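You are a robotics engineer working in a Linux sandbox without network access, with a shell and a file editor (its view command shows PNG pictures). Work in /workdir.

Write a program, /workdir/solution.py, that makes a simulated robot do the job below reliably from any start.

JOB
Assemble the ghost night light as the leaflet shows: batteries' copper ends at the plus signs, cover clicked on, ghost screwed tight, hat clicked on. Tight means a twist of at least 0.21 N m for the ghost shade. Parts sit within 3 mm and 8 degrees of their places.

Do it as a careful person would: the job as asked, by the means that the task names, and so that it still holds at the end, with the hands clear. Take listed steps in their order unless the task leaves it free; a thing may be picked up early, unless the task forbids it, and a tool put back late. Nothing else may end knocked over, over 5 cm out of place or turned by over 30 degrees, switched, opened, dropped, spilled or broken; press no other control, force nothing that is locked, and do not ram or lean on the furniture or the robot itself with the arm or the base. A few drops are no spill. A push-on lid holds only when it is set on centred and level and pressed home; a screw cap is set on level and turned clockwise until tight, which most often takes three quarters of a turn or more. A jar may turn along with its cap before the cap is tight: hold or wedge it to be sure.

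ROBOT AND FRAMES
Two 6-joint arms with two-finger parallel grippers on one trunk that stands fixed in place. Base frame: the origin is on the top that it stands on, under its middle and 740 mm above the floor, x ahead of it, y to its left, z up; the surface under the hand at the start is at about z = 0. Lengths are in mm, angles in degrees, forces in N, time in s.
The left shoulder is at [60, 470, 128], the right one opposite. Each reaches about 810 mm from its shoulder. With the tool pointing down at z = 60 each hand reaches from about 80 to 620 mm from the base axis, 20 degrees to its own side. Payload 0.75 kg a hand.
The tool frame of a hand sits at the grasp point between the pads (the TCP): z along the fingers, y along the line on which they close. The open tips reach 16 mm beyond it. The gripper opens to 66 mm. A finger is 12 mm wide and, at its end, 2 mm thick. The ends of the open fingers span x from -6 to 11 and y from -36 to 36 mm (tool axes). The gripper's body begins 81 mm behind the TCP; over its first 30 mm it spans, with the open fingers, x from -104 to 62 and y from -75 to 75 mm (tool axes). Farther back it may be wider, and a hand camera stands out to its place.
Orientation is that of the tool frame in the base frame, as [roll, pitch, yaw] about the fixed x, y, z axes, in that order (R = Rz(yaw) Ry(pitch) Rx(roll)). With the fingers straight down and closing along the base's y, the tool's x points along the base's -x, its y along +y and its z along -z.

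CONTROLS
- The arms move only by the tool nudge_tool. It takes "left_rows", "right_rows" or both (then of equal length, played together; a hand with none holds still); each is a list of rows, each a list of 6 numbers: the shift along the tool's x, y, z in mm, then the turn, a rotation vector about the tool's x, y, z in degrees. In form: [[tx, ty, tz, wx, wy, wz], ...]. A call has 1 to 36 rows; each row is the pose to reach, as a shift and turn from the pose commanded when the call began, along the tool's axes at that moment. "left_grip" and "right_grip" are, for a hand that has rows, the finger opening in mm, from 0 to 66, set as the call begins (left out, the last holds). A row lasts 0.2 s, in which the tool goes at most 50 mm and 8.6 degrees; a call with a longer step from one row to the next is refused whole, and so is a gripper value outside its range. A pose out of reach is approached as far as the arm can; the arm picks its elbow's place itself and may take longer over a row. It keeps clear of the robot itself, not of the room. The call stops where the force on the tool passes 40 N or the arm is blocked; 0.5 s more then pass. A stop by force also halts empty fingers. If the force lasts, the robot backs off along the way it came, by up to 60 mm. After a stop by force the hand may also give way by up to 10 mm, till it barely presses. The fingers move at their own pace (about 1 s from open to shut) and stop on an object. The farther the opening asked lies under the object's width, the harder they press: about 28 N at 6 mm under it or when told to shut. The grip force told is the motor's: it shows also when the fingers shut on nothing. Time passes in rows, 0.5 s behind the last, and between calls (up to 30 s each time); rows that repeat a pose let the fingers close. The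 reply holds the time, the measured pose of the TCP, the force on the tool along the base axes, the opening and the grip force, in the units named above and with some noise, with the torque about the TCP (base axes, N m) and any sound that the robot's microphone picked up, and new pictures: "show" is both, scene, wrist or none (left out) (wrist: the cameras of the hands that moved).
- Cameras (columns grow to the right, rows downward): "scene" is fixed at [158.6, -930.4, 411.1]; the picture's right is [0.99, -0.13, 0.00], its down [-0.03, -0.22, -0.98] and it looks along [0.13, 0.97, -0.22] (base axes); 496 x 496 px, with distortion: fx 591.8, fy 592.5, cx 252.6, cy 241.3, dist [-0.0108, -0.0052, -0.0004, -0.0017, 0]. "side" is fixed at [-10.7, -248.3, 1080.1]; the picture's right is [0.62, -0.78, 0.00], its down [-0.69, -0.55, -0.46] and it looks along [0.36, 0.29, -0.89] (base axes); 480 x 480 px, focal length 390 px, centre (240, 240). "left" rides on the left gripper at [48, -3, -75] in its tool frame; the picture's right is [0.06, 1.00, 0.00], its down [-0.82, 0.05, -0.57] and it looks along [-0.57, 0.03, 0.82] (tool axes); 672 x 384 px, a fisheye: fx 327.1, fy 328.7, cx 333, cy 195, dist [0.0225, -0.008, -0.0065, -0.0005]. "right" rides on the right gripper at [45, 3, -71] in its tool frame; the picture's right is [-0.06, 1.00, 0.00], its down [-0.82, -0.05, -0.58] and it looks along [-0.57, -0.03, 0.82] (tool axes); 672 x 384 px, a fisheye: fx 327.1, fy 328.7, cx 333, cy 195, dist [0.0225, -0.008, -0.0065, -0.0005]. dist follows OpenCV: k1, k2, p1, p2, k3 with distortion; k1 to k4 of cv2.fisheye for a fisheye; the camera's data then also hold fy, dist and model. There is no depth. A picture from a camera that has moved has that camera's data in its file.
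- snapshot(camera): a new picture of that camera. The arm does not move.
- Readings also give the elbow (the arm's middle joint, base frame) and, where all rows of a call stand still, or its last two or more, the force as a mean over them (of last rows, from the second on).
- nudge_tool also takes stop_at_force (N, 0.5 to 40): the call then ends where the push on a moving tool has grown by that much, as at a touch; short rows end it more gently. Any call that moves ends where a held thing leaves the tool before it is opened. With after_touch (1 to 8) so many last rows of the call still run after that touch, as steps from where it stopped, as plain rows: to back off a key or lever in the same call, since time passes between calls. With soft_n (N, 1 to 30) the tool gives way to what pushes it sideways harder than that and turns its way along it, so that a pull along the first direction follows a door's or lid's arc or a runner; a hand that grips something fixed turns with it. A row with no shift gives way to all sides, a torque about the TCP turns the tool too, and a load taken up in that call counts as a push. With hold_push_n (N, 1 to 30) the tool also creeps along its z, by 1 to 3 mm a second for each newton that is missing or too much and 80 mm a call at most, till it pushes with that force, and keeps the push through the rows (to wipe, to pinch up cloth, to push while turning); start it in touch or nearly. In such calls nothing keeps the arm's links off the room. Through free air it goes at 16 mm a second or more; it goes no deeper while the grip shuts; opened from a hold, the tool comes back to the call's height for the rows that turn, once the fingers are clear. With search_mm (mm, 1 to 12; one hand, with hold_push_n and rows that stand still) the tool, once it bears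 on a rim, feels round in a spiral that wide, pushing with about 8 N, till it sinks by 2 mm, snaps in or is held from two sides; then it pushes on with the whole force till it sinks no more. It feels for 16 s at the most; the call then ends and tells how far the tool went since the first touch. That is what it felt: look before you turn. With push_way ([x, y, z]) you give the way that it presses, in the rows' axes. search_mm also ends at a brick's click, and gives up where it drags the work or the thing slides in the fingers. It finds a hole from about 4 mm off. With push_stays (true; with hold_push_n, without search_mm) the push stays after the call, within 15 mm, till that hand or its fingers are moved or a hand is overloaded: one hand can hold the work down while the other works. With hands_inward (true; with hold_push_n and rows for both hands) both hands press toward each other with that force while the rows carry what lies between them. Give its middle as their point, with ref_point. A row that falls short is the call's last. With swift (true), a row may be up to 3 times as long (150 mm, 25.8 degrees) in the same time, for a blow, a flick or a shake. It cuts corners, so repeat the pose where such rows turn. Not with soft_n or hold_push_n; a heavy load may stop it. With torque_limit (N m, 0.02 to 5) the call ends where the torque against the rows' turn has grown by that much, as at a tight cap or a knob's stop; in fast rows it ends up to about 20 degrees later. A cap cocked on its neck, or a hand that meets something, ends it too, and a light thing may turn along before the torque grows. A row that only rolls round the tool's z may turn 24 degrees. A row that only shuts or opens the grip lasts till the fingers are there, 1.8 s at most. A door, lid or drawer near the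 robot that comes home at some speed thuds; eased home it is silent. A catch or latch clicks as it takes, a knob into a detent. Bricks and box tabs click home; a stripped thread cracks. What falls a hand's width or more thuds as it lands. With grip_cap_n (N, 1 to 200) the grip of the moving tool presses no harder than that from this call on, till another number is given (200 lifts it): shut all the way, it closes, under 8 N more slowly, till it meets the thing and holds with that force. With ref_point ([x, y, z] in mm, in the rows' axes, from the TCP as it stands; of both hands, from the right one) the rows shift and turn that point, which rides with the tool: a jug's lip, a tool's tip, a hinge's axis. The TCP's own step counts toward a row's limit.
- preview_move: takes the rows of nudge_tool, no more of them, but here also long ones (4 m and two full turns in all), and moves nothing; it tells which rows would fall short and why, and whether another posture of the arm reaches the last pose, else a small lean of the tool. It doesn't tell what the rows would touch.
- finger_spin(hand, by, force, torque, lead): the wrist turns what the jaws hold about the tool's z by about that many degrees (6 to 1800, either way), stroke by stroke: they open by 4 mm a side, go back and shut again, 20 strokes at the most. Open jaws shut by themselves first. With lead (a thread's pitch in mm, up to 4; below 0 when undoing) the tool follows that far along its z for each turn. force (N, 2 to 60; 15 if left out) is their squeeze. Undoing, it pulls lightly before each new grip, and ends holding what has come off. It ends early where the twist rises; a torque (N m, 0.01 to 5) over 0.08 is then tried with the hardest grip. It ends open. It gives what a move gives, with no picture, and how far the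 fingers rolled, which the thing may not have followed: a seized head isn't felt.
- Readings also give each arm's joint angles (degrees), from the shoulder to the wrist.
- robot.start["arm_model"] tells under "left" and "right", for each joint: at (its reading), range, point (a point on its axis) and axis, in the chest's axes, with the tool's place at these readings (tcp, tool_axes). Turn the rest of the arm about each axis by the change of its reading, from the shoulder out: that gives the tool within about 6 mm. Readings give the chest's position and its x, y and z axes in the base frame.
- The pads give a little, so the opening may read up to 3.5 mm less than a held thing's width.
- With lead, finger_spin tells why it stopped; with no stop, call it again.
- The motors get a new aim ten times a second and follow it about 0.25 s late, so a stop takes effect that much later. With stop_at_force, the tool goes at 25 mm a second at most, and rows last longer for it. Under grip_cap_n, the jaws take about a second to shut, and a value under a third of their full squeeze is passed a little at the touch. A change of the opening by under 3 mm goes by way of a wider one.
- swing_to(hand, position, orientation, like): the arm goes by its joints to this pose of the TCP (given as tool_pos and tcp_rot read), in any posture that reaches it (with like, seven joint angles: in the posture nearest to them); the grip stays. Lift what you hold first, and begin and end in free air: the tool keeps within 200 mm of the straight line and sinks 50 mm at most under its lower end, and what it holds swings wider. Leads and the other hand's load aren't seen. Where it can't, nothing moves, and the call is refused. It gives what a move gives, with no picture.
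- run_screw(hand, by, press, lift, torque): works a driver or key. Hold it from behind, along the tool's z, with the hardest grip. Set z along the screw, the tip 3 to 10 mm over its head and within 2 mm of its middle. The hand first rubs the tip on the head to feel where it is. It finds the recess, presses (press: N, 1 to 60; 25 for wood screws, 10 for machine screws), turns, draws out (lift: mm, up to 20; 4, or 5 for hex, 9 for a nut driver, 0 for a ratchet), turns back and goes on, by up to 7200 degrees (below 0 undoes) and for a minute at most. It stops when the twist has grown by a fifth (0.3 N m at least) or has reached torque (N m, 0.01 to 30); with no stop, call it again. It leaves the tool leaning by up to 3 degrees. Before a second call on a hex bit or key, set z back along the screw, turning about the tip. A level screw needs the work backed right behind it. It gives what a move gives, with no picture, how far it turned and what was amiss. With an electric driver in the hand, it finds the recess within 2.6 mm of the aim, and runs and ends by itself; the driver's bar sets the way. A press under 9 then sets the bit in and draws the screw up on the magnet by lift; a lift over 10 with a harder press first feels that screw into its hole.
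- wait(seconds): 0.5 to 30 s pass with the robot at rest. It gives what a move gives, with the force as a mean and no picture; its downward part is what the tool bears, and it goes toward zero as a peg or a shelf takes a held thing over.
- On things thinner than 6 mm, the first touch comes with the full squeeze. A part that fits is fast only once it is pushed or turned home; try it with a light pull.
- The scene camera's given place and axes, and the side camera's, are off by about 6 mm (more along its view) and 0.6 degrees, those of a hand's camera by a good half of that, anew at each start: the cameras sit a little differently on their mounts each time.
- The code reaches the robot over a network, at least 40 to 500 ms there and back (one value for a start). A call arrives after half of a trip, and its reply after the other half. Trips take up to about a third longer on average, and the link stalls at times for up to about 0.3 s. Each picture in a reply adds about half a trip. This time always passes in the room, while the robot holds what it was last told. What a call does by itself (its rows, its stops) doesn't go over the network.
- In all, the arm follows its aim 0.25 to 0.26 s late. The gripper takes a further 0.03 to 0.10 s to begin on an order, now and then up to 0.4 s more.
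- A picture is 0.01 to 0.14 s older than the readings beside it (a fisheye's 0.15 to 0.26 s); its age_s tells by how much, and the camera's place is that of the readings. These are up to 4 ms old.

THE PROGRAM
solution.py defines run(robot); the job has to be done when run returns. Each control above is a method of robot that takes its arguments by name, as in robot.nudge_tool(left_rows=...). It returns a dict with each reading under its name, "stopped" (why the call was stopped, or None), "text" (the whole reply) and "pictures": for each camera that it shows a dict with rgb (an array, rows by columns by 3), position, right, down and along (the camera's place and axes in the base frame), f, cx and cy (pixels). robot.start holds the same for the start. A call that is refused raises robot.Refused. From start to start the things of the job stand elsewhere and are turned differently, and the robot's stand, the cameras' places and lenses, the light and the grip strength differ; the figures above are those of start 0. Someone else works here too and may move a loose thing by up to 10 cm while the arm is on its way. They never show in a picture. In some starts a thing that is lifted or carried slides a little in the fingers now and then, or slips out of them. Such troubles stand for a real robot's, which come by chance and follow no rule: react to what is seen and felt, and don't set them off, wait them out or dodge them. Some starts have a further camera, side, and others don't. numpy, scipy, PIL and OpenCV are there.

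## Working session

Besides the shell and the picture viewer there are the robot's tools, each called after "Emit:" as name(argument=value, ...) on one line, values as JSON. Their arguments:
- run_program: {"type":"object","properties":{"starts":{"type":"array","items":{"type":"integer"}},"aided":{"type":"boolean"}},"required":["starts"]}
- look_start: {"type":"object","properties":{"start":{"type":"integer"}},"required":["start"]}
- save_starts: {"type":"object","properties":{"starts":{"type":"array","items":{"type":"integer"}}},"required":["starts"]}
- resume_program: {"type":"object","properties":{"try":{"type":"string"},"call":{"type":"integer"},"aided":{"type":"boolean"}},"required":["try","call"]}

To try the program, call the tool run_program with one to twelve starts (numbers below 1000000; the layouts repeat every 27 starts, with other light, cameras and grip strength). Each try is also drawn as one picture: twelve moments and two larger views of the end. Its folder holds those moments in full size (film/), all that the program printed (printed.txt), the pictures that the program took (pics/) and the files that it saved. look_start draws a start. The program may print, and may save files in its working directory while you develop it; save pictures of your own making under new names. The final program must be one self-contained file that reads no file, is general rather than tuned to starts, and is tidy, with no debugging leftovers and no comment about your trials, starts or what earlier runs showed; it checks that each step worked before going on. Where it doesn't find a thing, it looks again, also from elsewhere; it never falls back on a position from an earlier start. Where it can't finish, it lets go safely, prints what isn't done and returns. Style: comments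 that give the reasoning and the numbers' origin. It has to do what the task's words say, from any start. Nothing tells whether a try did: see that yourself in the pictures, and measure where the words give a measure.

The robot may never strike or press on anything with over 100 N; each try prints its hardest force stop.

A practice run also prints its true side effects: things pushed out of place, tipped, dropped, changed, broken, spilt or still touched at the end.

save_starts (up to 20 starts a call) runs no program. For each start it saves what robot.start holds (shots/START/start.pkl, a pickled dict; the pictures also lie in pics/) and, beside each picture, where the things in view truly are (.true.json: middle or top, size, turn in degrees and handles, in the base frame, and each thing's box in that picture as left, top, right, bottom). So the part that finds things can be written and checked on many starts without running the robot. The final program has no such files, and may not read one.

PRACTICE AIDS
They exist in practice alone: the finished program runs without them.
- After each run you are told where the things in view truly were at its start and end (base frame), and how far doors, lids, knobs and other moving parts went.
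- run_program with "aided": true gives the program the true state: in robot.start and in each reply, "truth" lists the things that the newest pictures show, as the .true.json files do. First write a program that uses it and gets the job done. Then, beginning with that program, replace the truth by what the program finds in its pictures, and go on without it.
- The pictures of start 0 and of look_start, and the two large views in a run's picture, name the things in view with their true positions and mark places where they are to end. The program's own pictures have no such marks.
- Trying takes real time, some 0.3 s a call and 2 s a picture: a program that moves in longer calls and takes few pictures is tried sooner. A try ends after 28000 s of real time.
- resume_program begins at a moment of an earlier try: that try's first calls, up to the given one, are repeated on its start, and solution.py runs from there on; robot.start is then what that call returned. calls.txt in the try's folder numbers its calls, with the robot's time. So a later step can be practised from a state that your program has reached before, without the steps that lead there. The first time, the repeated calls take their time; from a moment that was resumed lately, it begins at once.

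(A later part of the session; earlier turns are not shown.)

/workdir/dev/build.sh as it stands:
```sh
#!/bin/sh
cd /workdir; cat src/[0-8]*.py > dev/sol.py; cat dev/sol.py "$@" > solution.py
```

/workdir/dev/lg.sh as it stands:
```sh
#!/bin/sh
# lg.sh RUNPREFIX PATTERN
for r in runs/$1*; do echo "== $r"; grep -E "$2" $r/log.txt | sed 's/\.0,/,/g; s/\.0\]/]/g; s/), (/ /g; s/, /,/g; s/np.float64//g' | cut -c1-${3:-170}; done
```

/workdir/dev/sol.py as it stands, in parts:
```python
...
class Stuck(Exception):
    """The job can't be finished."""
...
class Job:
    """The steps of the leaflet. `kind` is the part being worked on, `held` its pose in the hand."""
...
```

View /workdir/runs/060_start91/film.png

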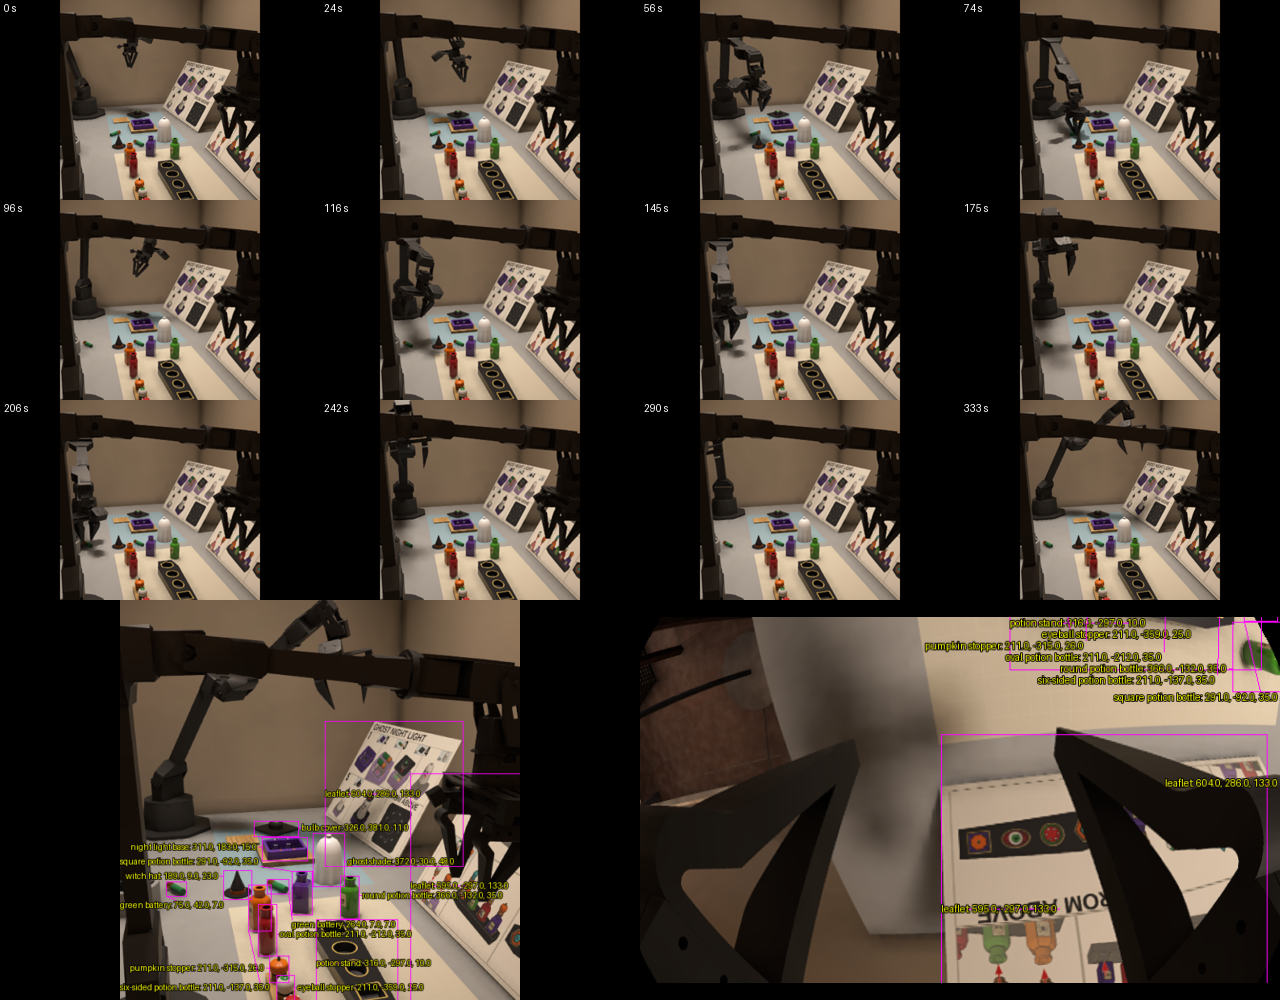

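```bash
cd /workdir; ls runs/060_start91 runs/060_start91/pics | head -100 | tr '\n' ' '; echo; cat src/65_bench.py src/68_grasp.py; sed -n 1,148p src/70_job.py
```

```text
runs/060_start91: calls.txt film film.png pics printed.txt solution.py  runs/060_start91/pics: 000_left.json 000_left.png 000_right.json 000_right.png 000_scene.json 000_scene.png 000_side.json 000_side.png 002_left.json 002_left.png 005_left.json 005_left.png 007_left.json 007_left.png 010_left.json 010_left.png 012_left.json 012_left.png 015_left.json 015_left.png 017_left.json 017_left.png 020_left.json 020_left.png 022_left.json 022_left.png 025_left.json 025_left.png 028_left.json 028_left.png 030_left.json 030_left.png 032_left.json 032_left.png 036_left.json 036_left.png 038_left.json 038_left.png 047_left.json 047_left.png 054_left.json 054_left.png 056_left.json 056_left.png 059_left.json 059_left.png 062_left.json 062_left.png 064_left.json 064_left.png 067_left.json 067_left.png 069_left.json 069_left.png 072_left.json 072_left.png 074_left.json 074_left.png 077_left.json 077_left.png 080_left.json 080_left.png 088_left.json 088_left.png 101_left.json 101_left.png 109_left.json 109_left.png 122_left.json 122_left.png 124_left.json 124_left.png 126_left.json 126_left.png 129_left.json 129_left.png 131_left.json 131_left.png 133_left.json 133_left.png 138_left.json 138_left.png 141_left.json 141_left.png 150_left.json 150_left.png 162_left.json 162_left.png 172_left.json 172_left.png 184_left.json 
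# ----------------------------------------------------------------- the bench

class Trouble(Exception):
    """A step didn't work out, and may be tried again."""


class Stuck(Exception):
    """The job can't be finished."""


# The tallest thing is the ghost on the base (131 mm); with the TCP at this height the fingertips clear it well.
CROSSING_HEIGHT = 190.0
# Place, heading and lean. Between them these views show all that the left arm reaches
# in front of the robot at least twice, and stay short of the leaflets at the back.
LOOKOUTS = [((400, 360, 250), -90, -22), ((390, 150, 230), -90, -12), ((210, 130, 240), -90, -15),
            ((220, 330, 250), -90, -25), ((300, 230, 250), 0, -20), ((320, 230, 230), -180, -10)]
MORE_LOOKOUTS = [((340, 90, 210), -40, -5), ((260, 60, 210), -110, -5), ((240, 200, 210), -170, -5),
                 ((260, 380, 210), -170, -10), ((300, 360, 220), 70, -10), ((370, 330, 210), 15, -5),
                 ((370, 190, 210), -10, -5)]
# Close views of the base from all sides, as offsets from it: they bring out the wrist's errors.
BASE_VIEWS = [((10, 10, 150), -160, -10), ((0, 0, 155), -90, -20), ((0, 0, 170), 0, -20), ((-25, -25, 150), 40, 0)]


class Bench:
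    """What is known of the things on the table, and the looking that it takes."""

    def __init__(self, hand):
        self.hand = hand
        self.shape = BASE.shape
        self.play = np.eye(4)
        self.loose = []
        self.homes = []
        self.fitted = []
        self.plus_ends = None

    @property
    def base(self):
        """The base as last seen: it has about 1 mm of play in its frame."""
        return self.hand.calibration.base @ self.play

    @property
    def parts(self):
        return self.loose + [(kind, self.base @ seat) for kind, seat in self.fitted]

    def cross_to(self, goal, **options):
        """Up, across and down."""
        low_ends = [pose for pose in (self.hand.pose, goal) if pose[2, 3] < CROSSING_HEIGHT]
        self.hand.travel(*(at_height(pose, CROSSING_HEIGHT) for pose in low_ends), goal, **options)

    def carry_to(self, goal, load):
        """Take a part, whose points in the tool's axes are `load`, slowly and no higher than
        what stands along the way calls for: should it slip, it doesn't fall far."""
        hand, obstacles = self.hand, self.obstacles()
        start = hand.pose
        poses = [start] + [within_reach(pose) for pose in between(start, at_height(goal, start[2, 3]), 18)]
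        heights = []
        for pose in poses:
            points = carry(pose, np.vstack([load, finger_points(hand.opening), BODY]))
            under = np.max([top * (depth_inside(outline, points[:, :2]) > -15) for outline, top in obstacles], 0)
            # The arm sags by up to 15 mm under its aim.
            heights.append(pose[2, 3] + (under - points[:, 2]).max() + 28)
        # Rise a step early and sink a step late, with no dips on the way.
        heights = np.r_[0, heights, goal[2, 3]]
        heights = np.minimum(np.maximum.accumulate(heights)[2:], np.maximum.accumulate(heights[::-1])[:1:-1])
        hand.travel(*map(at_height, poses, heights), goal, pace=22)

    def view(self, place, heading, lean, **options):
        try:
            self.cross_to(tool_pose(place, heading, lean), grip=WIDE_OPEN)
        except Stopped:
            pass
        return self.hand.look(**options)

    def sight_base(self, picture):
        """Find the base in a picture and learn the arm's errors from it. True if it shows."""
        hand, calibration = self.hand, self.hand.calibration
        for kind, seat in self.fitted:
            if kind in (GHOST, HAT):
                picture.hide(kind.shape, inv(picture.pose) @ self.base @ seat)
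        if len(calibration.sights) < 6:
            guesses = search(picture, BASE)[:1]
        else:
            guesses = [calibration.base]
        for guess in guesses:
            if calibration.sights:
                if apart(guess, calibration.base) > 70:
                    continue
                guess = guess @ turn(Z * 180 * (guess[:, 0] @ calibration.base[:, 0] < 0))
            start = picture.slide(self.shape, inv(picture.pose) @ guess, 16)[1]
            fit = picture.fit(self.shape, start, (10, 10, 10, 3, 3, 3))
            if fit.match > 0.7 and fit.seen > 0.3:
                calibration.learn(picture.reading, hand.mount @ fit.pose, fit.weight)
                picture.pose = calibration.true(picture.reading) @ hand.mount
                body = picture.fit(Shape(*self.shape.layers[1:]), inv(picture.pose) @ calibration.base,
                                   (2, 2, 0.3, 0.05, 0.05, 1), fit.pose, (3, 2, 2))
                self.play = level(inv(calibration.base) @ picture.pose @ body.pose, 0)
                return True
        return False

    def survey(self):
        """Find the base, calibrate the arm on it, read its signs and note where the parts lie."""
        hand, calibration = self.hand, self.hand.calibration
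        pictures = []
        for count, lookout in enumerate(LOOKOUTS + MORE_LOOKOUTS):
            if count < len(LOOKOUTS) or len(calibration.sights) < 3:
                pictures.append(self.view(*lookout, at_fingers=True))
                self.sight_base(pictures[-1])
        if len(calibration.sights) < 2:
            raise Stuck("the night light's base isn't to be seen")
        for offset, heading, lean in BASE_VIEWS:
            hand.travel(tool_pose(self.base[:3, 3] + offset, heading, lean))
            pictures.append(hand.look())
            self.sight_base(pictures[-1])
        for picture in pictures:
            picture.pose = calibration.true(picture.reading) @ hand.mount
        self.plus_ends = [self.plus_end(x, pictures[-len(BASE_VIEWS):]) for x in (-BED_X, BED_X)]
        self.shape = base_shape(self.plus_ends)
        for kind, count in ((BATTERY, 2), (COVER, 1), (GHOST, 1), (HAT, 1)):
            self.loose += [(kind, pose) for pose in self.agreed([kind], pictures, count)]
        self.homes = list(self.loose)

    def plus_end(self, x, pictures):
        """The sign of y at a bed's plus sign, which is orange where the other end is not."""
        signs = [[(x + arm, end * SIGN_Y, SIGN_TOP) for arm in (-2.5, 0, 2.5)] for end in (-1, 1)]
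        votes = 0.0
        for picture in pictures:
            pixels = picture.pixels_of(carry(self.base, signs))
            if picture.in_sight(pixels).all():
                votes += (picture.value_at(picture.log, pixels) @ CONTRASTS["orange"]).mean(1) @ (-1, 1)
        if abs(votes) < 0.15:
            raise Stuck("the plus signs can't be read")
        return np.sign(votes)

    def newly_seen(self, kind, picture):
        """Such parts in a picture that rest on the table or on the base, and aren't known already."""
        eye = picture.pose[:3, 3]
        known = [place for other, place in self.parts if other.name == kind.name]
        for pose in search(picture, kind):
            bottom = lowest(pose, kind.shape.points)
            rests = abs(bottom) < 12 or norm((pose - self.base)[:2, 3]) < 90
            if rests and all(apart(along_sight(pose, eye, place[2, 3]), place) > 9 for place in known):
                # The table's height is known to 2 mm: what seems sunk deeper is nearer than it looks.
                yield along_sight(pose, eye, pose[2, 3] - min(bottom + 2, 0))

    def agreed(self, kinds, pictures, count=1):
        """Loose things that one picture shows and another one bears out. The drawings on the leaflet
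        look like the parts, but don't lie on the table, so two views disagree about them."""
        seen, candidates, found = [], [], []
        for picture in pictures:
            for kind, pose, scores in candidates:
                scores.append(quality_at(picture, kind.shape, pose))
            candidates += [(kind, pose, [0] + [quality_at(other, kind.shape, pose) for other in seen])
                           for kind in kinds for pose in self.newly_seen(kind, picture)]
            seen.append(picture)
            # A fallen thing is fitted with more freedom, which adds about 0.08 to any quality.
            ranked = [(max(scores) - 0.08 * kind.vague, pose) for kind, pose, scores in candidates]
            found = []
            for score, pose in sorted(ranked, key=first, reverse=True):
                if score > 0.38 and all(apart(pose, other) > 11 for _, other in found):
                    found.append((score, pose))
            if sum(score > 0.5 for score, _ in found) >= count:
                break
        return [pose for _, pose in found[:count]]

    def locate(self, kind, near=None):
        """Look for a part anew: first round where it went missing, then everywhere."""
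        views = MORE_LOOKOUTS + LOOKOUTS
        if near is not None:
            def how_far(view):
                place, heading, lean = view
                return norm(carry(shift(place) @ turn(Z * heading), X * (110 + 4 * lean))[:2] - near[:2, 3])
            views = sorted(views, key=how_far)
        for _ in range(2):
            for pose in self.agreed([kind, kind.fallen], (self.view(*view) for view in views)):
                return pose
        raise Stuck(f"no loose {kind.name} is to be seen")

    def claim(self, kind, near=None):
        """The pose of the next part to fetch; `near` is where the last try lost it."""
        for i, (other, _) in enumerate(self.loose):
            if other is kind and near is None:
                return self.loose.pop(i)[1]
        return self.locate(kind, near)

    def obstacles(self):
        """Each piece of what stands about, as its outline on the table and its height."""
        pieces = [carry(self.base, solid) for solid in BASE_SOLIDS]
        pieces += [carry(pose, layer.points) for kind, pose in self.parts for layer in kind.shape.layers]
        return [(cv2.convexHull(np.float32(piece[:, :2]))[:, 0], piece[:, 2].max()) for piece in pieces]


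# -------------------------------------------------------------------- grasps

# The table, with room for the arm's sag, and the camera mast on the robot's origin, as outline and height.
FIXTURES = [(ring(2000, 0, 4)[:, :2], 8), (ring(55, 0, 12)[:, :2], 1000)]
# Points on the underside of the gripper's body and of its camera, in the tool's axes.
BODY = np.array([(x, y, -81) for x in (-104, -75, -45, -20, 20, 62) for y in (-75, -50, -25, 0, 25, 50, 75)
                 if abs(x) + abs(y) < 131] + [(x, y, -62) for x in (35, 52, 70) for y in (-22, 0, 22)], float)


def finger_points(opening):
    edges = np.linspace(BLADE[[0, 1, 2, 2]], BLADE[[5, 4, 3, 8]], 8).reshape(-1, 3)
    return np.vstack([(np.vstack([edges, KNUCKLE]) + Y * opening / 2) * (1, side, 1) for side in (-1, 1)])


def grasp_at(kind, pose, heading, lean, along=0):
    """The tool's pose for gripping a part; a battery is gripped across, `along` mm from its middle."""
    if kind is BATTERY:
        heading += wrapped(bearing(pose[:, 0]) - heading, 180)
        pose = pose @ shift(X * along)
    if not lean:
        # A single picture tells height to about 2 mm: less than that over the table means on it.
        pose = level(pose, pose[2, 3] if pose[2, 3] > kind.rest + 2 else kind.rest)
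    grasp = within_reach(tool_pose(carry(pose, Z * kind.grip_height), heading, lean))
    return grasp @ shift(0, 0, min(lowest(grasp, BLADE) - 3, 0)) if lean else grasp


def crowding(points, margin, obstacles):
    """A cost that begins where the points come within `margin` mm of something, and is 40 at a touch."""
    room = min(np.maximum(-depth_inside(outline, points[:, :2]), points[:, 2] - top).min()
               for outline, top in obstacles)
    # The leaflets stand just behind the parts and lean back by 1 in 2: stick out little that way.
    return 40 * max(1 - room / margin, 0) ** 2 + 0.5 * max((points @ (1, 0, -0.5)).max() - 430, 0)


def grasp_cost(kind, grasp, opening, obstacles):
    """Room counts most; then level jaws, a wide opening and a wrist near the middle of its range."""
    if not reachable(grasp):
        return np.inf
    # The fingers are placed to about 2 mm; the body, farther from what is aimed by, less well.
    cost = crowding(carry(grasp, finger_points(opening)), 7, obstacles)
    cost += crowding(carry(grasp, BODY), 22, obstacles + FIXTURES)
    # Slanting jaws would tip an upright part; a battery only rolls between them.
    slant = np.mean([abs(np.arcsin(within_reach(raised(grasp, height))[2, 1])) for height in (0, 50)]) / DEG
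    return cost + slant * (0.3 if kind is BATTERY else 6) + 0.03 * abs(joints_for(grasp)[5]) - 0.2 * opening


def choose_grasp(kind, pose, obstacles, heading=None):
    """The opening and the way (as grasp_at takes it) that leave most room round the hand. A part that leans
    or lies is taken with level jaws, as nearly from its top as may be; a battery as near its middle."""
    tilt = 0 if kind is BATTERY or tilt_of(pose) < 6 else min(tilt_of(pose), 45)
    if kind is BATTERY:
        headings = bearing(pose[:, 0]) + np.array([0, 180]) if heading is None else [heading]
        ways = product(headings, [0], range(-18, 19, 6))
    elif tilt:
        ways = [(bearing(-side * pose[:, 2]), side * tilt * share, 0)
                for side in (-1, 1) for share in (1, 0.8, 0.6, 0.4, 0.2, -0.1, -0.4, -0.7, -1)]
    else:
        ways = [(bearing(pose[:3, 3] - SHOULDER) + angle, 0, 0) for angle in range(-160, 161, 10)]
    choices = []
    for way in ways:
        grasp = grasp_at(kind, pose, *way)
        awkward = tilt_of(inv(grasp) @ pose @ turn(X * 180)) if tilt else way[2] ** 2 / 4
        choices += [(grasp_cost(kind, grasp, opening, obstacles) + awkward, opening, way) for opening in kind.openings]
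    cost, opening, way = min(choices)
    if cost == np.inf:
        raise Trouble(f"the {kind.name} lies out of reach")
    return opening, way


def choose_rest(kind, held, places, obstacles):
    """The tool's pose that stands a part on the table at the roomiest of these places, as upright as
    the hand's room allows: the ghost drops upright by itself from a tilt of 35 degrees, the hat from 65."""
    load = carry(held, kind.shape.points)
    needed = 0 if kind is BATTERY else np.arctan2(-held[0, 2], -held[2, 2]) / DEG
    leans = {np.clip(needed, -most, most) for most in range(30, 80, 10)}
    if abs(needed) > 110:
        # No lean will do: lay it on its side, to be taken from a better way.
        leans = [needed - np.copysign(96, needed)]
    poses = [within_reach(tool_pose((*place[:2], kind.grip_height), heading, lean))
             for place, heading, lean in product(places, range(0, 360, 20), leans)]
    return min((raised(pose, -lowest(pose, load)) for pose in poses), key=lambda pose: 0.5 * tilt_of(pose @ held)
               + grasp_cost(kind, pose, kind.openings[-1], obstacles) + crowding(carry(pose, load), 25, obstacles))


def centred(kind, held):
    """A part's pose in the hand once the jaws have squared it and pushed it to their middle."""
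    axis = held[:3, 0 if kind is BATTERY else 2]
    return moved(held, np.r_[0, -held[1, 3], 0, np.cross(axis, unit(axis * (1, 0, 1))) / DEG])


# ------------------------------------------------------------------- the job

# The last joint turns 175 degrees either way.
STROKE_END = 165.0
# The thread runs freely for two turns but its last 30 degrees, over which the twist rises.
FREE_RUN = 685.0
# The job asks for 0.21 N m. The cover is twisted out of its snap from about 0.35.
TIGHT = 0.265


def screwed(angle):
    return shift(0, 0, THREAD_PITCH * angle / 360) @ turn(Z * angle)


class Job:
    """The steps of the leaflet. `kind` is the part being worked on, `held` its pose in the hand."""

    def __init__(self, robot):
        self.hand = Hand(robot)
        self.bench = Bench(self.hand)
        self.kind = self.held = self.last_seen = None
        self.turned = self.attempt = 0

    # Picking up and carrying

    def watch(self, reach, spread=None, shape=None):
        """See the part again where it should lie: someone may have moved it."""
        pose = spot(self.hand.look(), shape or self.kind.shape, self.last_seen, reach, spread or self.kind.spread)
        if pose is None:
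            raise Trouble(f"the {self.kind.name} isn't where it was")
        self.last_seen = pose
        return pose

    def watch_lying(self, reach):
        """From close by, a part on its side shows little more than one end, which tells nothing new."""
        if norm(carry(self.last_seen, self.kind.shape.points) - self.hand.eye, axis=1).min() < 90:
            return self.last_seen
        return self.watch(reach, (8, 8, 8, 1, 1, 0.01), self.kind.fallen.shape)

    def measure_battery(self, heading):
        """A battery may lie on the wooden rest, or with one end on it: look from both its
        sides, first from the one that is harder to reach."""
        hand, back = self.hand, shift(0, 0, -135)
        facing = tool_pose(self.last_seen[:3, 3], heading, -8)
        swing = X * np.copysign(12, facing[:3, 1] @ (facing[:3, 3] - SHOULDER))
        view = within_reach(facing @ turn(swing) @ back, ahead=135)
        self.bench.cross_to(view, grip=WIDE_OPEN)
        sighting = self.watch(30), hand.eye
        hand.travel(view @ inv(back) @ turn(-2 * swing) @ back)
        self.last_seen = triangulated_battery([sighting, (self.watch(30), hand.eye)])
        return self.last_seen[2, 3]

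    def watch_battery(self, reach, height):
        """Its size in the picture tells a battery's height only from close by; then it is about
        as good as the height that was measured, and their mean is good to 0.7 mm."""
        pose, eye = self.watch(reach, (8, 8, 4, 0.01, 0.05, 10)), self.hand.eye
        if norm(pose[:3, 3] - eye) < 120:
            height = (height + pose[2, 3]) / 2
        self.last_seen = along_sight(pose, eye, height if height > BATTERY_RADIUS + 1.8 else BATTERY_RADIUS)
        return self.last_seen

    def fetch(self, kind):
        """Pick up a part, unless it is still held from the last try."""
        if self.holding():
            return
        hand, bench, self.kind = self.hand, self.bench, kind
        self.last_seen = bench.claim(kind, self.last_seen)
        opening, way = choose_grasp(kind, self.last_seen, bench.obstacles())
        if kind is BATTERY:
            heading = way[0]
            move, watch = hand.travel, partial(self.watch_battery, height=self.measure_battery(heading))
            opening, way = choose_grasp(kind, self.last_seen, bench.obstacles(), heading)
        else:
            move, watch = bench.cross_to, self.watch_lying if tilt_of(self.last_seen) > 60 else self.watch
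        # From this far back the fingertips are 10 mm over the part's top.
        clear = kind.top - kind.grip_height + TIP + 10
        move(grasp_at(kind, self.last_seen, *way) @ shift(0, 0, -clear - 35), grip=opening)
        # The joints' lag stays the same only while they keep moving one way, so each move goes down.
        # They creep on by the last 1.5 mm.
        for back, reach, within in ((clear, 30, 2.0), (8, 20, 2.0), (1.5, 12, 0.8)):
            goal = within_reach(grasp_at(kind, watch(reach), *way) @ shift(0, 0, -back))
            hand.approach(goal)
            hand.align(goal @ shift(0, 0, max(goal[2, 3] - hand.pose[2, 3], 0)), within, sink=back < 5)
        self.take_hold(watch, opening)

    def take_hold(self, watch, opening):
        """Shut the fingers on the part. A fingertip may catch on an edge beside it: then try a little higher."""
        hand, kind = self.hand, self.kind
        for reach in (8, 30, 30):
            held = centred(kind, inv(hand.pose) @ watch(reach))
            if kind.widths[0] < hand.grip(0) < kind.widths[1]:
                self.held = held
                # What has fallen onto the base is lifted off it plumb.
                if apart(self.last_seen, self.bench.base) < 55:
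                    hand.back_out(hand.pose, 9)
                return
            hand.grip(opening)
            hand.back_out(hand.pose, 1.5)
        hand.back_out(hand.pose, 50)
        raise Trouble(f"the fingers missed the {kind.name}")

    def holding(self):
        if self.held is not None and self.hand.opening < 4:
            self.last_seen, self.held = self.hand.pose, None
        return self.held is not None

    def carry_to(self, goal):
        self.bench.carry_to(goal, carry(self.held, self.kind.shape.points))

    def set_down(self, doubt=0):
        """Stand the part where one stood at first, `doubt` mm too high. A battery's place may be
        on the wooden rest, which is 6 mm high."""
        kind = self.kind
        places = [pose[:3, 3] for other, pose in self.bench.homes if (other is BATTERY) == (kind is BATTERY)]
        rest = raised(choose_rest(kind, self.held, places, self.bench.obstacles()), 2 + doubt + 4 * (kind is BATTERY))
        self.carry_to(raised(rest, 30))
        for height in (12, 0):
            self.hand.approach(raised(rest, height), pace=4)
        self.let_go(WIDE_OPEN if kind is HAT else kind.openings[-1])

    def let_go(self, opening):
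        self.last_seen, self.held = self.hand.pose, None
        self.hand.grip(opening)
        self.hand.back_out(self.last_seen, 80)

    # Putting in place. A seat is a part's pose in the base's axes.

    def inspect(self):
        """See how the part sits in the fingers, where it may slide or swing, and the base past it."""
        hand, kind = self.hand, self.kind
        picture = hand.look()
        # First as it was gripped; then lower and lower in the fingers, where it also swings more.
        unmoved = (1.5, 0.3, 3, 0.01, 0.05, 1) if kind is BATTERY else (1.5, 0.3, 1, 0.5, 4, 3)
        slid = [(drop, 40, (6, 0.5, 6, 1, 12, 10)) for drop in np.arange(0, kind.top - kind.grip_height + TIP, 12)]
        for drop, reach, spread in [(0, 8, unmoved)] + slid:
            guess = raised(self.held, drop)
            pose = spot(picture, kind.shape, hand.pose @ guess, reach, spread, within=guess)
            if pose is not None:
                self.held = inv(hand.pose) @ pose
                # With a blurry camera a battery looks up to 4 mm nearer than it is.
                if kind is BATTERY and -4.5 < self.held[2, 3] - guess[2, 3] < 3:
                    self.held = along_sight(self.held, hand.mount[:3, 3], guess[2, 3])
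                picture.hide(kind.shape, inv(hand.mount) @ self.held)
                self.bench.sight_base(picture)
                return
        self.set_down(doubt=10)
        raise Trouble(f"the {kind.name} doesn't sit right in the fingers")
```

```bash
cd /workdir && cat src/40_kin.py | sed -n 1,75p; sed -n 1,150p src/50_hand.py; sed -n 48,56p runs/060_start91/calls.txt | cut -c1-220
```

```text
# ---------------------------------------------------------------- kinematics
# The links' lengths and the shoulder joint's zero are those of robot.start["arm_model"].

UPPER_ARM, FOREARM, HAND, SHOULDER_ZERO = 306.0, 300.0, 200.0, 11.23
SHOULDER = np.array([60.0, 470.0, 128.0])
JOINT_LOW = np.array([-175, -104, 2, -175, -105, -175])
JOINT_HIGH = np.array([175, 70, 178, 175, 126, 175])


def tool_pose(place, heading, lean=0.0):
    """Fingers down at a place, the camera looking toward `heading`; a lean above 0
    points the fingers that way too."""
    return shift(place) @ turn(Z * heading) @ turn(Y * (180 - lean))


def upper_arm_angle(wrist):
    """From the vertical, in radians, for the wrist's place from the shoulder."""
    reach = norm(wrist)
    return np.arccos(wrist[2] / reach) - np.arccos((UPPER_ARM**2 + reach**2 - FOREARM**2) / (2 * UPPER_ARM * reach))


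def joints_for(pose):
    """The left arm's six angles for a pose of its tool, or None out of reach."""
    wrist = carry(pose, -HAND * Z) - SHOULDER
    reach = norm(wrist)
    if not 100 < reach < UPPER_ARM + FOREARM:
        return None
    upper = upper_arm_angle(wrist)
    elbow = np.arccos((reach**2 - UPPER_ARM**2 - FOREARM**2) / (2 * UPPER_ARM * FOREARM))
    rest = inv(turn(Z * bearing(wrist)) @ turn(Y * (upper + elbow) / DEG)) @ pose
    return np.array([-bearing(wrist), upper / DEG - SHOULDER_ZERO, elbow / DEG + SHOULDER_ZERO,
                     -bearing(rest[:, 2]), tilt_of(rest), -bearing(rest[2, :2] * (-1, 1))])


def reachable(pose):
    """Within the joints' ranges, and clear of the stretched elbow and the straight
    wrist, where the arm steers badly."""
    joints = joints_for(pose)
    return (joints is not None and (joints > JOINT_LOW + 7).all() and (joints < JOINT_HIGH - 7).all()
            and joints[2] > 34 and joints[4] > 15 and abs(joints[3]) < 80)


def within_reach(pose, slack=0.0, ahead=0.0):
    """The pose, leaned about the point `ahead` of its TCP and rolled as far as the arm needs: a row out
    of reach would shift the pose from which the next rows count. The wrist gets 597 mm from the shoulder.
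    A wall runs 130 mm left of that: the hand is 110 mm in radius, and the elbow, which swings back
    when the wrist is near, meets it 42 mm left of the shoulder."""
    outward = np.cross(Z, unit((pose[:3, 3] - SHOULDER) * (1, 1, 0)))
    pose = pose @ shift(0, 0, ahead)
    for _ in range(200):
        wrist, body = carry(pose, np.outer((HAND + ahead, 140 + ahead), -Z)) - SHOULDER
        if norm(wrist) > 585 + slack:
            axis = -outward
        elif UPPER_ARM * np.sin(upper_arm_angle(wrist)) * min(unit(wrist[:2])[1], 0) > 20 + slack:
            axis = outward
        elif body[1] > 5 + slack:
            axis = X
        else:
            break
        pose = moved(pose, np.r_[0, 0, 0, axis / 2])
    pose = pose @ shift(0, 0, -ahead)
    joints = joints_for(pose)
    return pose if joints is None else pose @ turn(Z * (joints[5] - np.clip(joints[5], -173, 173)))


class Calibration:
    """Where the tool truly is for a reading. Each link of the chain may be a little off
    (joint zeros, the foot's place and tilt, lengths); every sight of the night light's
    base, which stays where it is, tells more about by how much."""

    # Index of the step's entry (0-2 shifts, 3-5 turns), nominal value, joint, its sign, spread.
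    CHAIN = [(0, SHOULDER[0], 0, 0, 3.0), (1, SHOULDER[1], 0, 0, 3.0), (2, SHOULDER[2], 0, 0, 3.0),
             (3, 0, 0, 0, 0.4), (4, 0, 0, 0, 0.4), (5, 0, 0, -1, 0.7),
             (4, SHOULDER_ZERO, 1, 1, 0.6), (2, UPPER_ARM, 0, 0, 1.5),
             (4, -SHOULDER_ZERO, 2, 1, 0.6), (2, FOREARM, 0, 0, 1.5),
# ------------------------------------------------------------------ the hand

TIP = 16.0
WIDE_OPEN = 66.0
# An aim may lie this much nearer to the arm's limits than the pose that it is to bring about.
SLACK = 9.0


def read_pose(reply, side):
    pose = shift(reply[side + "_tool_pos"])
    pose[:3, :3] = Rotation.from_euler("xyz", reply[side + "_tcp_rot"], degrees=True).as_matrix()
    return pose


def camera_pose(data):
    pose = shift(data["position"])
    pose[:3, :3] = Rotation.from_matrix(np.c_[data["right"], data["down"], data["along"]]).as_matrix()
    return pose


def between(start, end, pace, angle=7.5):
    """Poses from start to end, `pace` mm and `angle` degrees apart at most (a row may turn 8.6).
    The tool rolls the long way round where the last joint's stop is in the short one."""
    relative = inv(start) @ end
    spin = np.arctan2(relative[1, 0] - relative[0, 1], relative[0, 0] + relative[1, 1]) / DEG
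    ends = joints_for(start), joints_for(end)
    if all(joints is not None for joints in ends):
        roll = (ends[1] - ends[0]) @ (1, 0, 0, -0.5, 0, -1)
        spin = roll + wrapped(spin - roll)
    swing = to_step(relative @ turn(Z * -spin))
    count = int(max(norm(swing[:3]) / pace, np.hypot(norm(swing[3:]), spin) / angle)) + 1
    return [start @ from_step(swing * part) @ turn(Z * spin * part) for part in np.arange(1, count + 1) / count]


class Stopped(Exception):
    """The robot broke off a move: it met something, or lost what it held."""


class Hand:
    """The left hand with its camera. Its methods take true poses. Rows count from the
    pose last commanded, which no reply tells, so it is kept here as `aim`."""

    def __init__(self, robot):
        self.robot = robot
        self.calibration = Calibration()
        self.snapped = self.popped = False
        self.knocks = 0
        self.take(robot.start)
        self.aim = self.reading
        self.given_mount = inv(self.reading) @ camera_pose(robot.start["pictures"]["left"])
        self.mount = self.given_mount
        self.mount_errors = []

    def take(self, reply):
        self.reply = reply
        self.reading = read_pose(reply, "left")
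        self.opening = reply["left_grip_width"]
        # On the way down, the joints' friction shows as 5 N of push.
        self.push = reply["left_ft_force"][2] - 5
        return self.listen(reply)

    def listen(self, reply):
        """Parts go in with a snap and come out with a pop."""
        heard = reply.get("heard") or ""
        self.popped |= "pop" in heard
        self.snapped = (self.snapped or "snap" in heard) and "pop" not in heard
        return reply

    @property
    def pose(self):
        return self.calibration.true(self.reading)

    @property
    def eye(self):
        return carry(self.pose, self.mount[:3, 3])

    @property
    def lag(self):
        """How far the tool stays above its aim."""
        return self.reading[2, 3] - self.aim[2, 3]

    def look(self, at_fingers=False):
        """A picture with its true pose. The camera sits some mm off its given place on the
        hand; the fingers' edges, while nothing is near them, tell where."""
        data = self.listen(self.robot.snapshot(camera="left"))["pictures"]["left"]
        self.reading = camera_pose(data) @ inv(self.given_mount)
        picture = Picture(data)
        if at_fingers:
            edges, expected = FingerEdges(self.opening), inv(self.given_mount)
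            fit = picture.fit(edges, expected, (4, 4, 4, 0.2, 0.2, 0.2), picture.slide(edges, expected, 40)[1],
                              (20, 14, 10, 6, 4, 2, 2))
            if fit.match > 0.6:
                self.mount_errors.append(gap(inv(fit.pose), self.given_mount))
                self.mount = moved(self.given_mount, np.median(self.mount_errors, 0))
        picture.reading, picture.pose = self.reading, self.pose @ self.mount
        for shape in finger_shapes(self.opening):
            picture.hide(shape, inv(self.mount))
        return picture

    def send(self, aims, grip=None, **options):
        """Command these poses, a row each."""
        if grip is not None:
            options["left_grip"] = float(np.clip(grip, 0, WIDE_OPEN))
        for start in range(0, len(aims), 36):
            part = aims[start:start + 36]
            rows = [to_step(inv(self.aim) @ aim).tolist() for aim in part]
            if self.take(self.robot.nudge_tool(left_rows=rows, **options))["stopped"]:
                self.aim = self.reading
                self.knocks += "force" in self.reply["stopped"] or "blocked" in self.reply["stopped"]
                raise Stopped(self.reply["stopped"])
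            self.aim = part[-1]
            options.pop("left_grip", None)

    def travel(self, *poses, pace=35.0, **options):
        """Pass through poses. Two rows at rest at the end let the arm catch up."""
        aims = [self.aim]
        for pose in poses:
            for aim in between(aims[-1], self.calibration.reading(within_reach(pose)), pace):
                aims += between(aims[-1], within_reach(aim, SLACK), pace + 1, 8.4)
        self.send(aims[1:] + aims[-1:] * 2, **options)

    def nudge(self, step, pace=8.0, **options):
        """Move the aim by a step along the base's axes, so that the joints' lag carries over."""
        aims = between(self.aim, within_reach(moved(self.aim, np.asarray(step, float)), SLACK), pace)
        self.send(aims + aims[-1:], **options)

    def approach(self, goal, **options):
        self.nudge(gap(goal, self.pose), **options)

    def miss(self, goal, point):
        return gap(goal @ shift(point), self.pose @ shift(point))

    def swing(self, offset, point):
        """The step that turns the hand about its wrist so that a point of the tool moves by offset."""
        arm = self.aim[:3, 2] * HAND
        angle = np.cross(arm, offset) / (HAND * (HAND + point[2]))
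        return np.r_[np.cross(angle, arm), angle / DEG]

    def steering(self, goal, point):
        """The step that brings a point of the tool plumb over where goal has it. The big joints stick
        and then jump by 1 to 2 mm, so the last bit is made by swinging the hand about its wrist."""
        miss = self.miss(goal, point) * (1, 1, 0, 1, 1, 1)
        if norm(miss[:2]) > 3 or norm(miss[3:5]) > 2.5:
            return gap(goal, self.pose) * (1, 1, 0, 1, 1, 1)
        return self.swing(miss[:3], point) + miss * (0, 0, 0, 0, 0, 1)

    def align(self, goal, within, sink=False):
        """Get the fingertips plumb over their goal and, with `sink`, down to its height or onto
        what they meet first. In free air the push reads 4 N at most."""
        for _ in range(6 if sink else 4):
48 101.8 s nudge_tool
49 101.9 s snapshot
50 105.9 s nudge_tool
51 106.0 s snapshot
52 109.1 s nudge_tool
53 109.2 s snapshot
54 114.1 s nudge_tool
55 114.2 s snapshot
56 116.2 s nudge_tool
```

```bash
cd /workdir && cat dev/trace.py dev/y2.py | cut -c1-200; dev/build.sh dev/trace.py dev/y2.py
```

```text
# ---- dev tracing
import pickle as _pk
np.set_printoptions(precision=1,suppress=True,linewidth=200)
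_LOG=open('log.txt','w');_PICS=[]
def log(*a): print(*[('['+' '.join('%.1f'%v for v in x)+']' if isinstance(x,np.ndarray) and x.ndim==1 else '%.2f'%x if isinstance(x,float) else x) for x in a],file=_LOG,flush=True)
_JOB=[];_STATES={};_SEEN={};_K={k.name:k for k in (BATTERY,COVER,GHOST,HAT)}
def getstate(J):
    h,b=J.hand,J.bench;c=h.calibration
    return dict(job={**{k:v for k,v in vars(J).items() if k not in('hand','bench')},'kind':J.kind and J.kind.name},hand={k:getattr(h,k) for k in('aim','given_mount','mount','snapped','popped')},
      cal=dict(errors=c.errors.copy(),sights=list(c.sights),first_base=c.first_base),bench=dict(play=b.play,plus_ends=b.plus_ends),closed=b.shape is CLOSED_SHAPE,homes=[(k.name,p) for k,p in b.homes],
def restore(robot,S):
    if 'left' not in robot.start.get('pictures',{}) or 'left_tool_pos' not in robot.start:
        robot.start={**robot.wait(seconds=.5),'pictures':robot.snapshot(camera='left')['pictures']}
    J=Job(robot);h,b=J.hand,J.bench;vars(J).update(S['job']);J.kind=_K.get(J.kind);vars(h).update(S['hand']);vars(h.calibration).update(S['cal']);vars(b).update(S['bench'])
    b.shape=CLOSED_SHAPE if S['closed'] else base_shape(b.plus_ends);b.loose=[(_K[k],p) for k,p in S['loose']];b.homes=[(_K[k],p) for k,p in S['homes']];b.fitted=[(_K[k],p) for k,p in S['fitted']];_JO
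class Spy:
    def __init__(s,robot): s.r=robot;s.start=robot.start;s.Refused=robot.Refused;s.n=0;s.last=robot.start;[_SEEN.setdefault(t['name'],[]).append(t['centre']) for t in robot.start.get('truth',[])]
    def __getattr__(s,name):
        def f(**k):
            if _JOB: _STATES[s.n]=getstate(_JOB[0])
            r=getattr(s.r,name)(**k);s.n+=1;s.last=r
            if name=='snapshot':
                for t in r.get('truth',[]):
                    if all(norm(np.subtract(t['centre'],c))>25 for c in _SEEN.setdefault(t['name'],[])):
                        if len(_SEEN[t['name']])>=1+('batt' in t['name']) and norm(np.subtract(t['centre'],_SEEN.get(NAMES['base'],[[0,0,0]])[0])[:2])>20 and t['name']!='leaflet' and not(_JOB and _JOB
                        _SEEN[t['name']].append(t['centre'])
            if name=='snapshot': return r
            o={a:b for a,b in k.items() if not a.endswith('rows')}
            extra={a:b for a,b in r.items() if a not in s.start and a not in('left_mean force','right_mean force','stops so far') and 'joints allow' not in a and 'stopped' not in a and 'hardest' not i
            if 'left_tool_pos' in r:
                log('  #%d t%.0f'%(s.n,r['time']),name[:5],np.array(k['left_rows'][-1]) if 'left_rows' in k else '',o or '','@',np.array(r['left_tool_pos']),'F',np.round(r['left_ft_force']).astype(int
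            return r
        return f
_look=Hand.look
def _l(s,*a,**k):
    p=_look(s,*a,**k);p.index=len(_PICS);_PICS.append(dict(call=s.robot.n,reading=p.reading,pose=p.pose,mount=s.mount,opening=s.opening,fits=[]));return p
Hand.look=_l
_fit=Picture.fit
def _name(shape): return next((n for n,v in globals().items() if v is shape),'FINGERS' if isinstance(shape,FingerEdges) else 'base')
def _f(s,shape,expected,spread,*a,**k):
    F=_fit(s,shape,expected,spread,*a,**k);s.lastfit=F
    if hasattr(s,'index'):_PICS[s.index]['fits'].append((_name(shape),expected,F.pose,F.match,F.seen))
    return F
Picture.fit=_f
_spot=spot
def spot(p,shape,guess,*a,**k):
    r=_spot(p,shape,guess,*a,**k);F=p.lastfit;log('spot',p.index,_name(shape)[:-6],gap(p.pose@F.pose,guess),'z',float((p.pose@F.pose)[2,3]),'m',float(F.match),'s',float(F.seen),'FAIL' if r is None els
NAMES={'base':'night light base','battery':'green battery','cover':'bulb cover','ghost':'ghost shade','hat':'witch hat'}
def tr(robot,*names): return [(t['centre'],t['yaw'],t['tilt']) for t in robot.last.get('truth',[]) if t['name'] in [NAMES[n] for n in names]]
def wrap(cls,name,after):
    old=getattr(cls,name)
    def f(s,*a,**k):
        try: r=old(s,*a,**k)
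        except (Trouble,Stopped) as e:
            if not hasattr(e,'told'): e.told=1;log('TROUBLE in',name,e)
            raise
        after(s,r,*a);return r
    setattr(cls,name,f)
wrap(Bench,'sight_base',lambda s,r,p:log('base',p.index,r,to_step(s.play),*([float(p.lastfit.match),float(p.lastfit.seen)] if hasattr(p,'lastfit') else [])))
wrap(Bench,'survey',lambda s,r:log('SURVEY',to_step(s.base),s.plus_ends,[(k.name,p[:3,3].round().tolist()) for k,p in s.loose]))
wrap(Bench,'locate',lambda s,r,*a:log('LOCATE #%d'%s.hand.robot.n,a[0].name,carry(r,a[0].shape.middle),'t%.0f a%.0f'%(tilt_of(r),bearing(r[:,2])),tr(s.hand.robot,a[0].name)))
wrap(Job,'fetch',lambda s,r,*a:log('FETCHED',s.kind.name,to_step(turn(Y*180)@s.held),tr(s.hand.robot,s.kind.name)))
wrap(Job,'inspect',lambda s,r:log('held',to_step(turn(Y*180)@s.held),carry(s.hand.pose@s.held,s.kind.shape.middle),[t for t in tr(s.hand.robot,s.kind.name) if t[0][2]>25]))
wrap(Job,'snap_in',lambda s,r,seat,*a:log('LOWER',s.kind.name,r,gap(s.hand.pose@s.held,s.bench.base@seat),tr(s.hand.robot,s.kind.name,'base')))
wrap(Job,'seen_in',lambda s,r,*a:log('CHECKED' if r else 'UNSEEN',s.kind.name,tr(s.hand.robot,s.kind.name)))
for _n in ('insert_battery','close_cover','set_ghost','put_hat','screw_ghost','latch_cover'): wrap(Job,_n,lambda s,r,*a:None)
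def dump(): _pk.dump(_PICS,open('pics.pkl','wb'));_pk.dump(_STATES,open('states.pkl','wb'))
wrap(Job,'twist',lambda s,r,*a:log('twist',r,a,s.hand.popped,float(s.turned),tr(s.hand.robot,'ghost','cover')))
_tri=triangulated_battery
def triangulated_battery(S):
    r=_tri(S);log('TRI',float(r[2,3]),float(np.arcsin(r[2,0])/DEG));return r
_cg=choose_grasp
def choose_grasp(k,p,o,*a):
    r=_cg(k,p,o,*a);log('GRASP',k.name,r[0],np.array(r[1],float),'cost',float(grasp_cost(k,grasp_at(k,p,*r[1]),r[0],o)));return r
_cr=choose_rest
def choose_rest(k,h,pl,o):
    r=_cr(k,h,pl,o);log('REST',k.name,r[:3,3],'tool tilt %.0f part tilt %.0f'%(180-tilt_of(r),tilt_of(r@h)),joints_for(r));return r
_run=run;_init=Job.__init__
def _i(s,r): _init(s,r);_JOB.append(s)
Job.__init__=_i
def run(robot):
    try: _run(Spy(robot))
    finally: dump()
```

Emit:
run_program(starts=[91], aided=true)

```text
start 91: the program ran to its end; ended at 517 s after 371 calls; force stops 0; side effects: none; picture: runs/061_start91/film.png
truly, at the start (base frame, mm): green battery middle [187.0, 131.0, 7.0], turned 36.0 degrees; green battery middle [264.0, 7.0, 7.0], turned 119.0 degrees; bulb cover middle [326.0, 381.0, 11.0], turned 29.0 degrees; ghost shade middle [372.0, 30.0, 48.0], turned 146.0 degrees; witch hat middle [189.0, 9.0, 23.0], turned -74.0 degrees; potion stand middle [316.0, -297.0, 10.0], turned -90.0 degrees; eyeball stopper middle [211.0, -359.0, 25.0], turned -90.0 degrees; leaflet middle [595.0, -297.0, 133.0], turned -90.0 degrees; pumpkin stopper middle [211.0, -315.0, 26.0], turned -90.0 degrees; night light base middle [311.0, 183.0, 15.0], turned -90.0 degrees; oval potion bottle middle [211.0, -212.0, 35.0], turned -110.0 degrees; leaflet middle [604.0, 286.0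, 133.0], turned -84.0 degrees; round potion bottle middle [366.0, -132.0, 35.0], turned -70.0 degrees; six-sided potion bottle middle [211.0, -137.0, 35.0], turned -75.0 degrees; square potion bottle middle [291.0, -92.0, 35.0], turned -115.0 degrees
truly, at the end (base frame, mm): green battery middle [296.0, 184.0, 16.0], turned -90.0 degrees; green battery middle [326.0, 184.0, 17.0], turned -90.0 degrees; bulb cover middle [310.0, 184.0, 36.0], turned -90.0 degrees; ghost shade middle [310.0, 184.0, 82.0], turned 159.0 degrees; witch hat middle [310.0, 184.0, 146.0], turned -47.0 degrees; leaflet middle [604.0, 286.0, 133.0], turned -84.0 degrees; potion stand middle [316.0, -297.0, 10.0], turned -90.0 degrees; eyeball stopper middle [211.0, -359.0, 25.0], turned -90.0 degrees; leaflet middle [595.0, -297.0, 133.0], turned -90.0 degrees; pumpkin stopper middle [211.0, -315.0, 26.0], turned -90.0 degrees; night light base middle [310.0, 184.0, 15.0], turned -90.0 degrees; oval potion bottle middle [211.0, -212.0, 35.0], turned -110.0 degrees; round potion bottle middle [366.0, -132.0, 35.0], turned -70.0 degrees; six-sided potion bottle middle [211.0, -137.0, 35.0], turned -75.0 degrees; square potion bottle middle [291.0, -92.0, 35.0], turned -115.0 degrees
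Not yet done (first battery in): the battery isn't where it was. Trying again.
Not yet done (cover clicked on): the cover didn't snap on. Trying again.
```

```bash
cd /workdir && sed -n 30,47p runs/060_start91/calls.txt | tr '\n' ';'; echo; cat src/80_run.py; cat dev/rest.py; dev/lg.sh 061 'TROUBLE|LOCATE|MOVED' 200
```

```text
30 64.2 s nudge_tool;31 64.3 s snapshot;32 65.7 s nudge_tool;33 66.7 s nudge_tool;34 67.7 s nudge_tool;35 68.8 s nudge_tool;36 69.8 s nudge_tool;37 70.8 s nudge_tool;38 71.8 s nudge_tool;39 71.9 s snapshot;40 74.0 s nudge_tool;41 79.8 s nudge_tool;42 86.7 s nudge_tool;43 86.8 s snapshot;44 91.3 s nudge_tool;45 91.4 s snapshot;46 95.5 s nudge_tool;47 95.6 s snapshot;

def run(robot):
    job = Job(robot)
    steps = {"finding the base and the parts": job.bench.survey,
             "first battery in": job.insert_battery,
             "second battery in": job.insert_battery,
             "cover clicked on": job.close_cover,
             "ghost set on": job.set_ghost,
             "ghost screwed tight": job.screw_ghost,
             "hat clicked on": job.put_hat,
             "cover still latched": job.latch_cover}
    try:
        park_right_arm(robot)
        for name in list(steps):
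            job.persist(name, steps[name])
            del steps[name]
    except (Stuck, robot.Refused) as why:
        print(f"Can't finish: {why}. Not done: {', '.join(steps)}.")
    finally:
        job.withdraw()
def run(robot):
    robot=Spy(robot);J=restore(robot,STATE)
    steps=[J.insert_battery]*2+[J.close_cover,J.set_ghost,J.screw_ghost,J.put_hat,J.latch_cover]
    n=len(J.bench.fitted)+(J.turned>700)
    try:
        for s in steps[n:n+globals().get('ONLY',9)]: J.persist(s.__name__,s)
    except Stuck as e: print('GAVE UP',e)
    finally: dump()
== runs/061_start91
MOVED #26 green battery [128,144,7] 32.00 149
TROUBLE in fetch the battery isn't where it was
LOCATE #30 battery [128.1 138.2 5.8] t2 a-150 [([128,144,7],32,149 [264,7,7],119,0)]
TROUBLE in close_cover the cover didn't snap on
```

```bash
cd /workdir && cat > dev/fresh.py <<'EOF'
_run2=run
def run(robot):
    robot.start={**robot.wait(seconds=.5),'pictures':robot.snapshot(camera='left')['pictures']}
    _p=Job.persist
    def p(s,name,step):
        if name=='cover clicked on': raise Stuck('harness end')
        return _p(s,name,step)
    Job.persist=p
    _run2(robot)
EOF
dev/build.sh dev/trace.py dev/y2.py dev/fresh.py
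```

```text
(no output)
```

Emit:
resume_program(try="060_start91", call=41, aided=true)

```text
start 91: the program ran to its end; ended at 410 s after 249 calls; force stops 0; side effects: none; picture: runs/062_start91/film.png
truly, at the start (base frame, mm): green battery middle [187.0, 131.0, 7.0], turned 36.0 degrees; green battery middle [264.0, 7.0, 7.0], turned 119.0 degrees; bulb cover middle [326.0, 381.0, 11.0], turned 29.0 degrees; ghost shade middle [372.0, 30.0, 48.0], turned 146.0 degrees; witch hat middle [189.0, 9.0, 23.0], turned -74.0 degrees; potion stand middle [316.0, -297.0, 10.0], turned -90.0 degrees; eyeball stopper middle [211.0, -359.0, 25.0], turned -90.0 degrees; leaflet middle [595.0, -297.0, 133.0], turned -90.0 degrees; pumpkin stopper middle [211.0, -315.0, 26.0], turned -90.0 degrees; night light base middle [311.0, 183.0, 15.0], turned -90.0 degrees; oval potion bottle middle [211.0, -212.0, 35.0], turned -110.0 degrees; leaflet middle [604.0, 286.0, 133.0], turned -84.0 degrees; round potion bottle middle [366.0, -132.0, 35.0], turned -70.0 degrees; six-sided potion bottle middle [211.0, -137.0, 35.0], turned -75.0 degrees; square potion bottle middle [291.0, -92.0, 35.0], turned -115.0 degrees
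truly, at the end (base frame, mm): green battery middle [75.0, 42.0, 7.0], turned 121.0 degrees; green battery middle [297.0, 182.0, 17.0], turned -90.0 degrees; bulb cover middle [326.0, 381.0, 11.0], turned 29.0 degrees; ghost shade middle [372.0, 30.0, 48.0], turned 146.0 degrees; witch hat middle [189.0, 9.0, 23.0], turned -74.0 degrees; potion stand middle [316.0, -297.0, 10.0], turned -90.0 degrees; eyeball stopper middle [211.0, -359.0, 25.0], turned -90.0 degrees; leaflet middle [595.0, -297.0, 133.0], turned -90.0 degrees; pumpkin stopper middle [211.0, -315.0, 26.0], turned -90.0 degrees; oval potion bottle middle [211.0, -212.0, 35.0], turned -110.0 degrees; round potion bottle middle [366.0, -132.0, 35.0], turned -70.0 degrees; six-sided potion bottle middle [211.0, -137.0, 35.0], turned -75.0 degrees; square potion bottle middle [291.0, -92.0, 35.0], turned -115.0 degrees
Not yet done (second battery in): the fingers missed the battery. Trying again.
Not yet done (second battery in): the fingers missed the battery. Trying again.
Not yet done (second battery in): the battery isn't where it was. Trying again.
Not yet done (second battery in): the battery isn't where it was. Trying again.
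Not yet done (second battery in): the battery isn't where it was. Trying again.
Not yet done (second battery in): the battery isn't where it was. Trying again.
Not yet done (second battery in): the battery isn't where it was. Trying again.
Not yet done (second battery in): the battery isn't where it was. Trying again.
Not yet done (second battery in): the battery isn't where it was. Trying again.
Can't finish: the battery isn't where it was. Not done: second battery in, cover clicked on, ghost set on, ghost screwed tight, hat clicked on, cover still latched.
```

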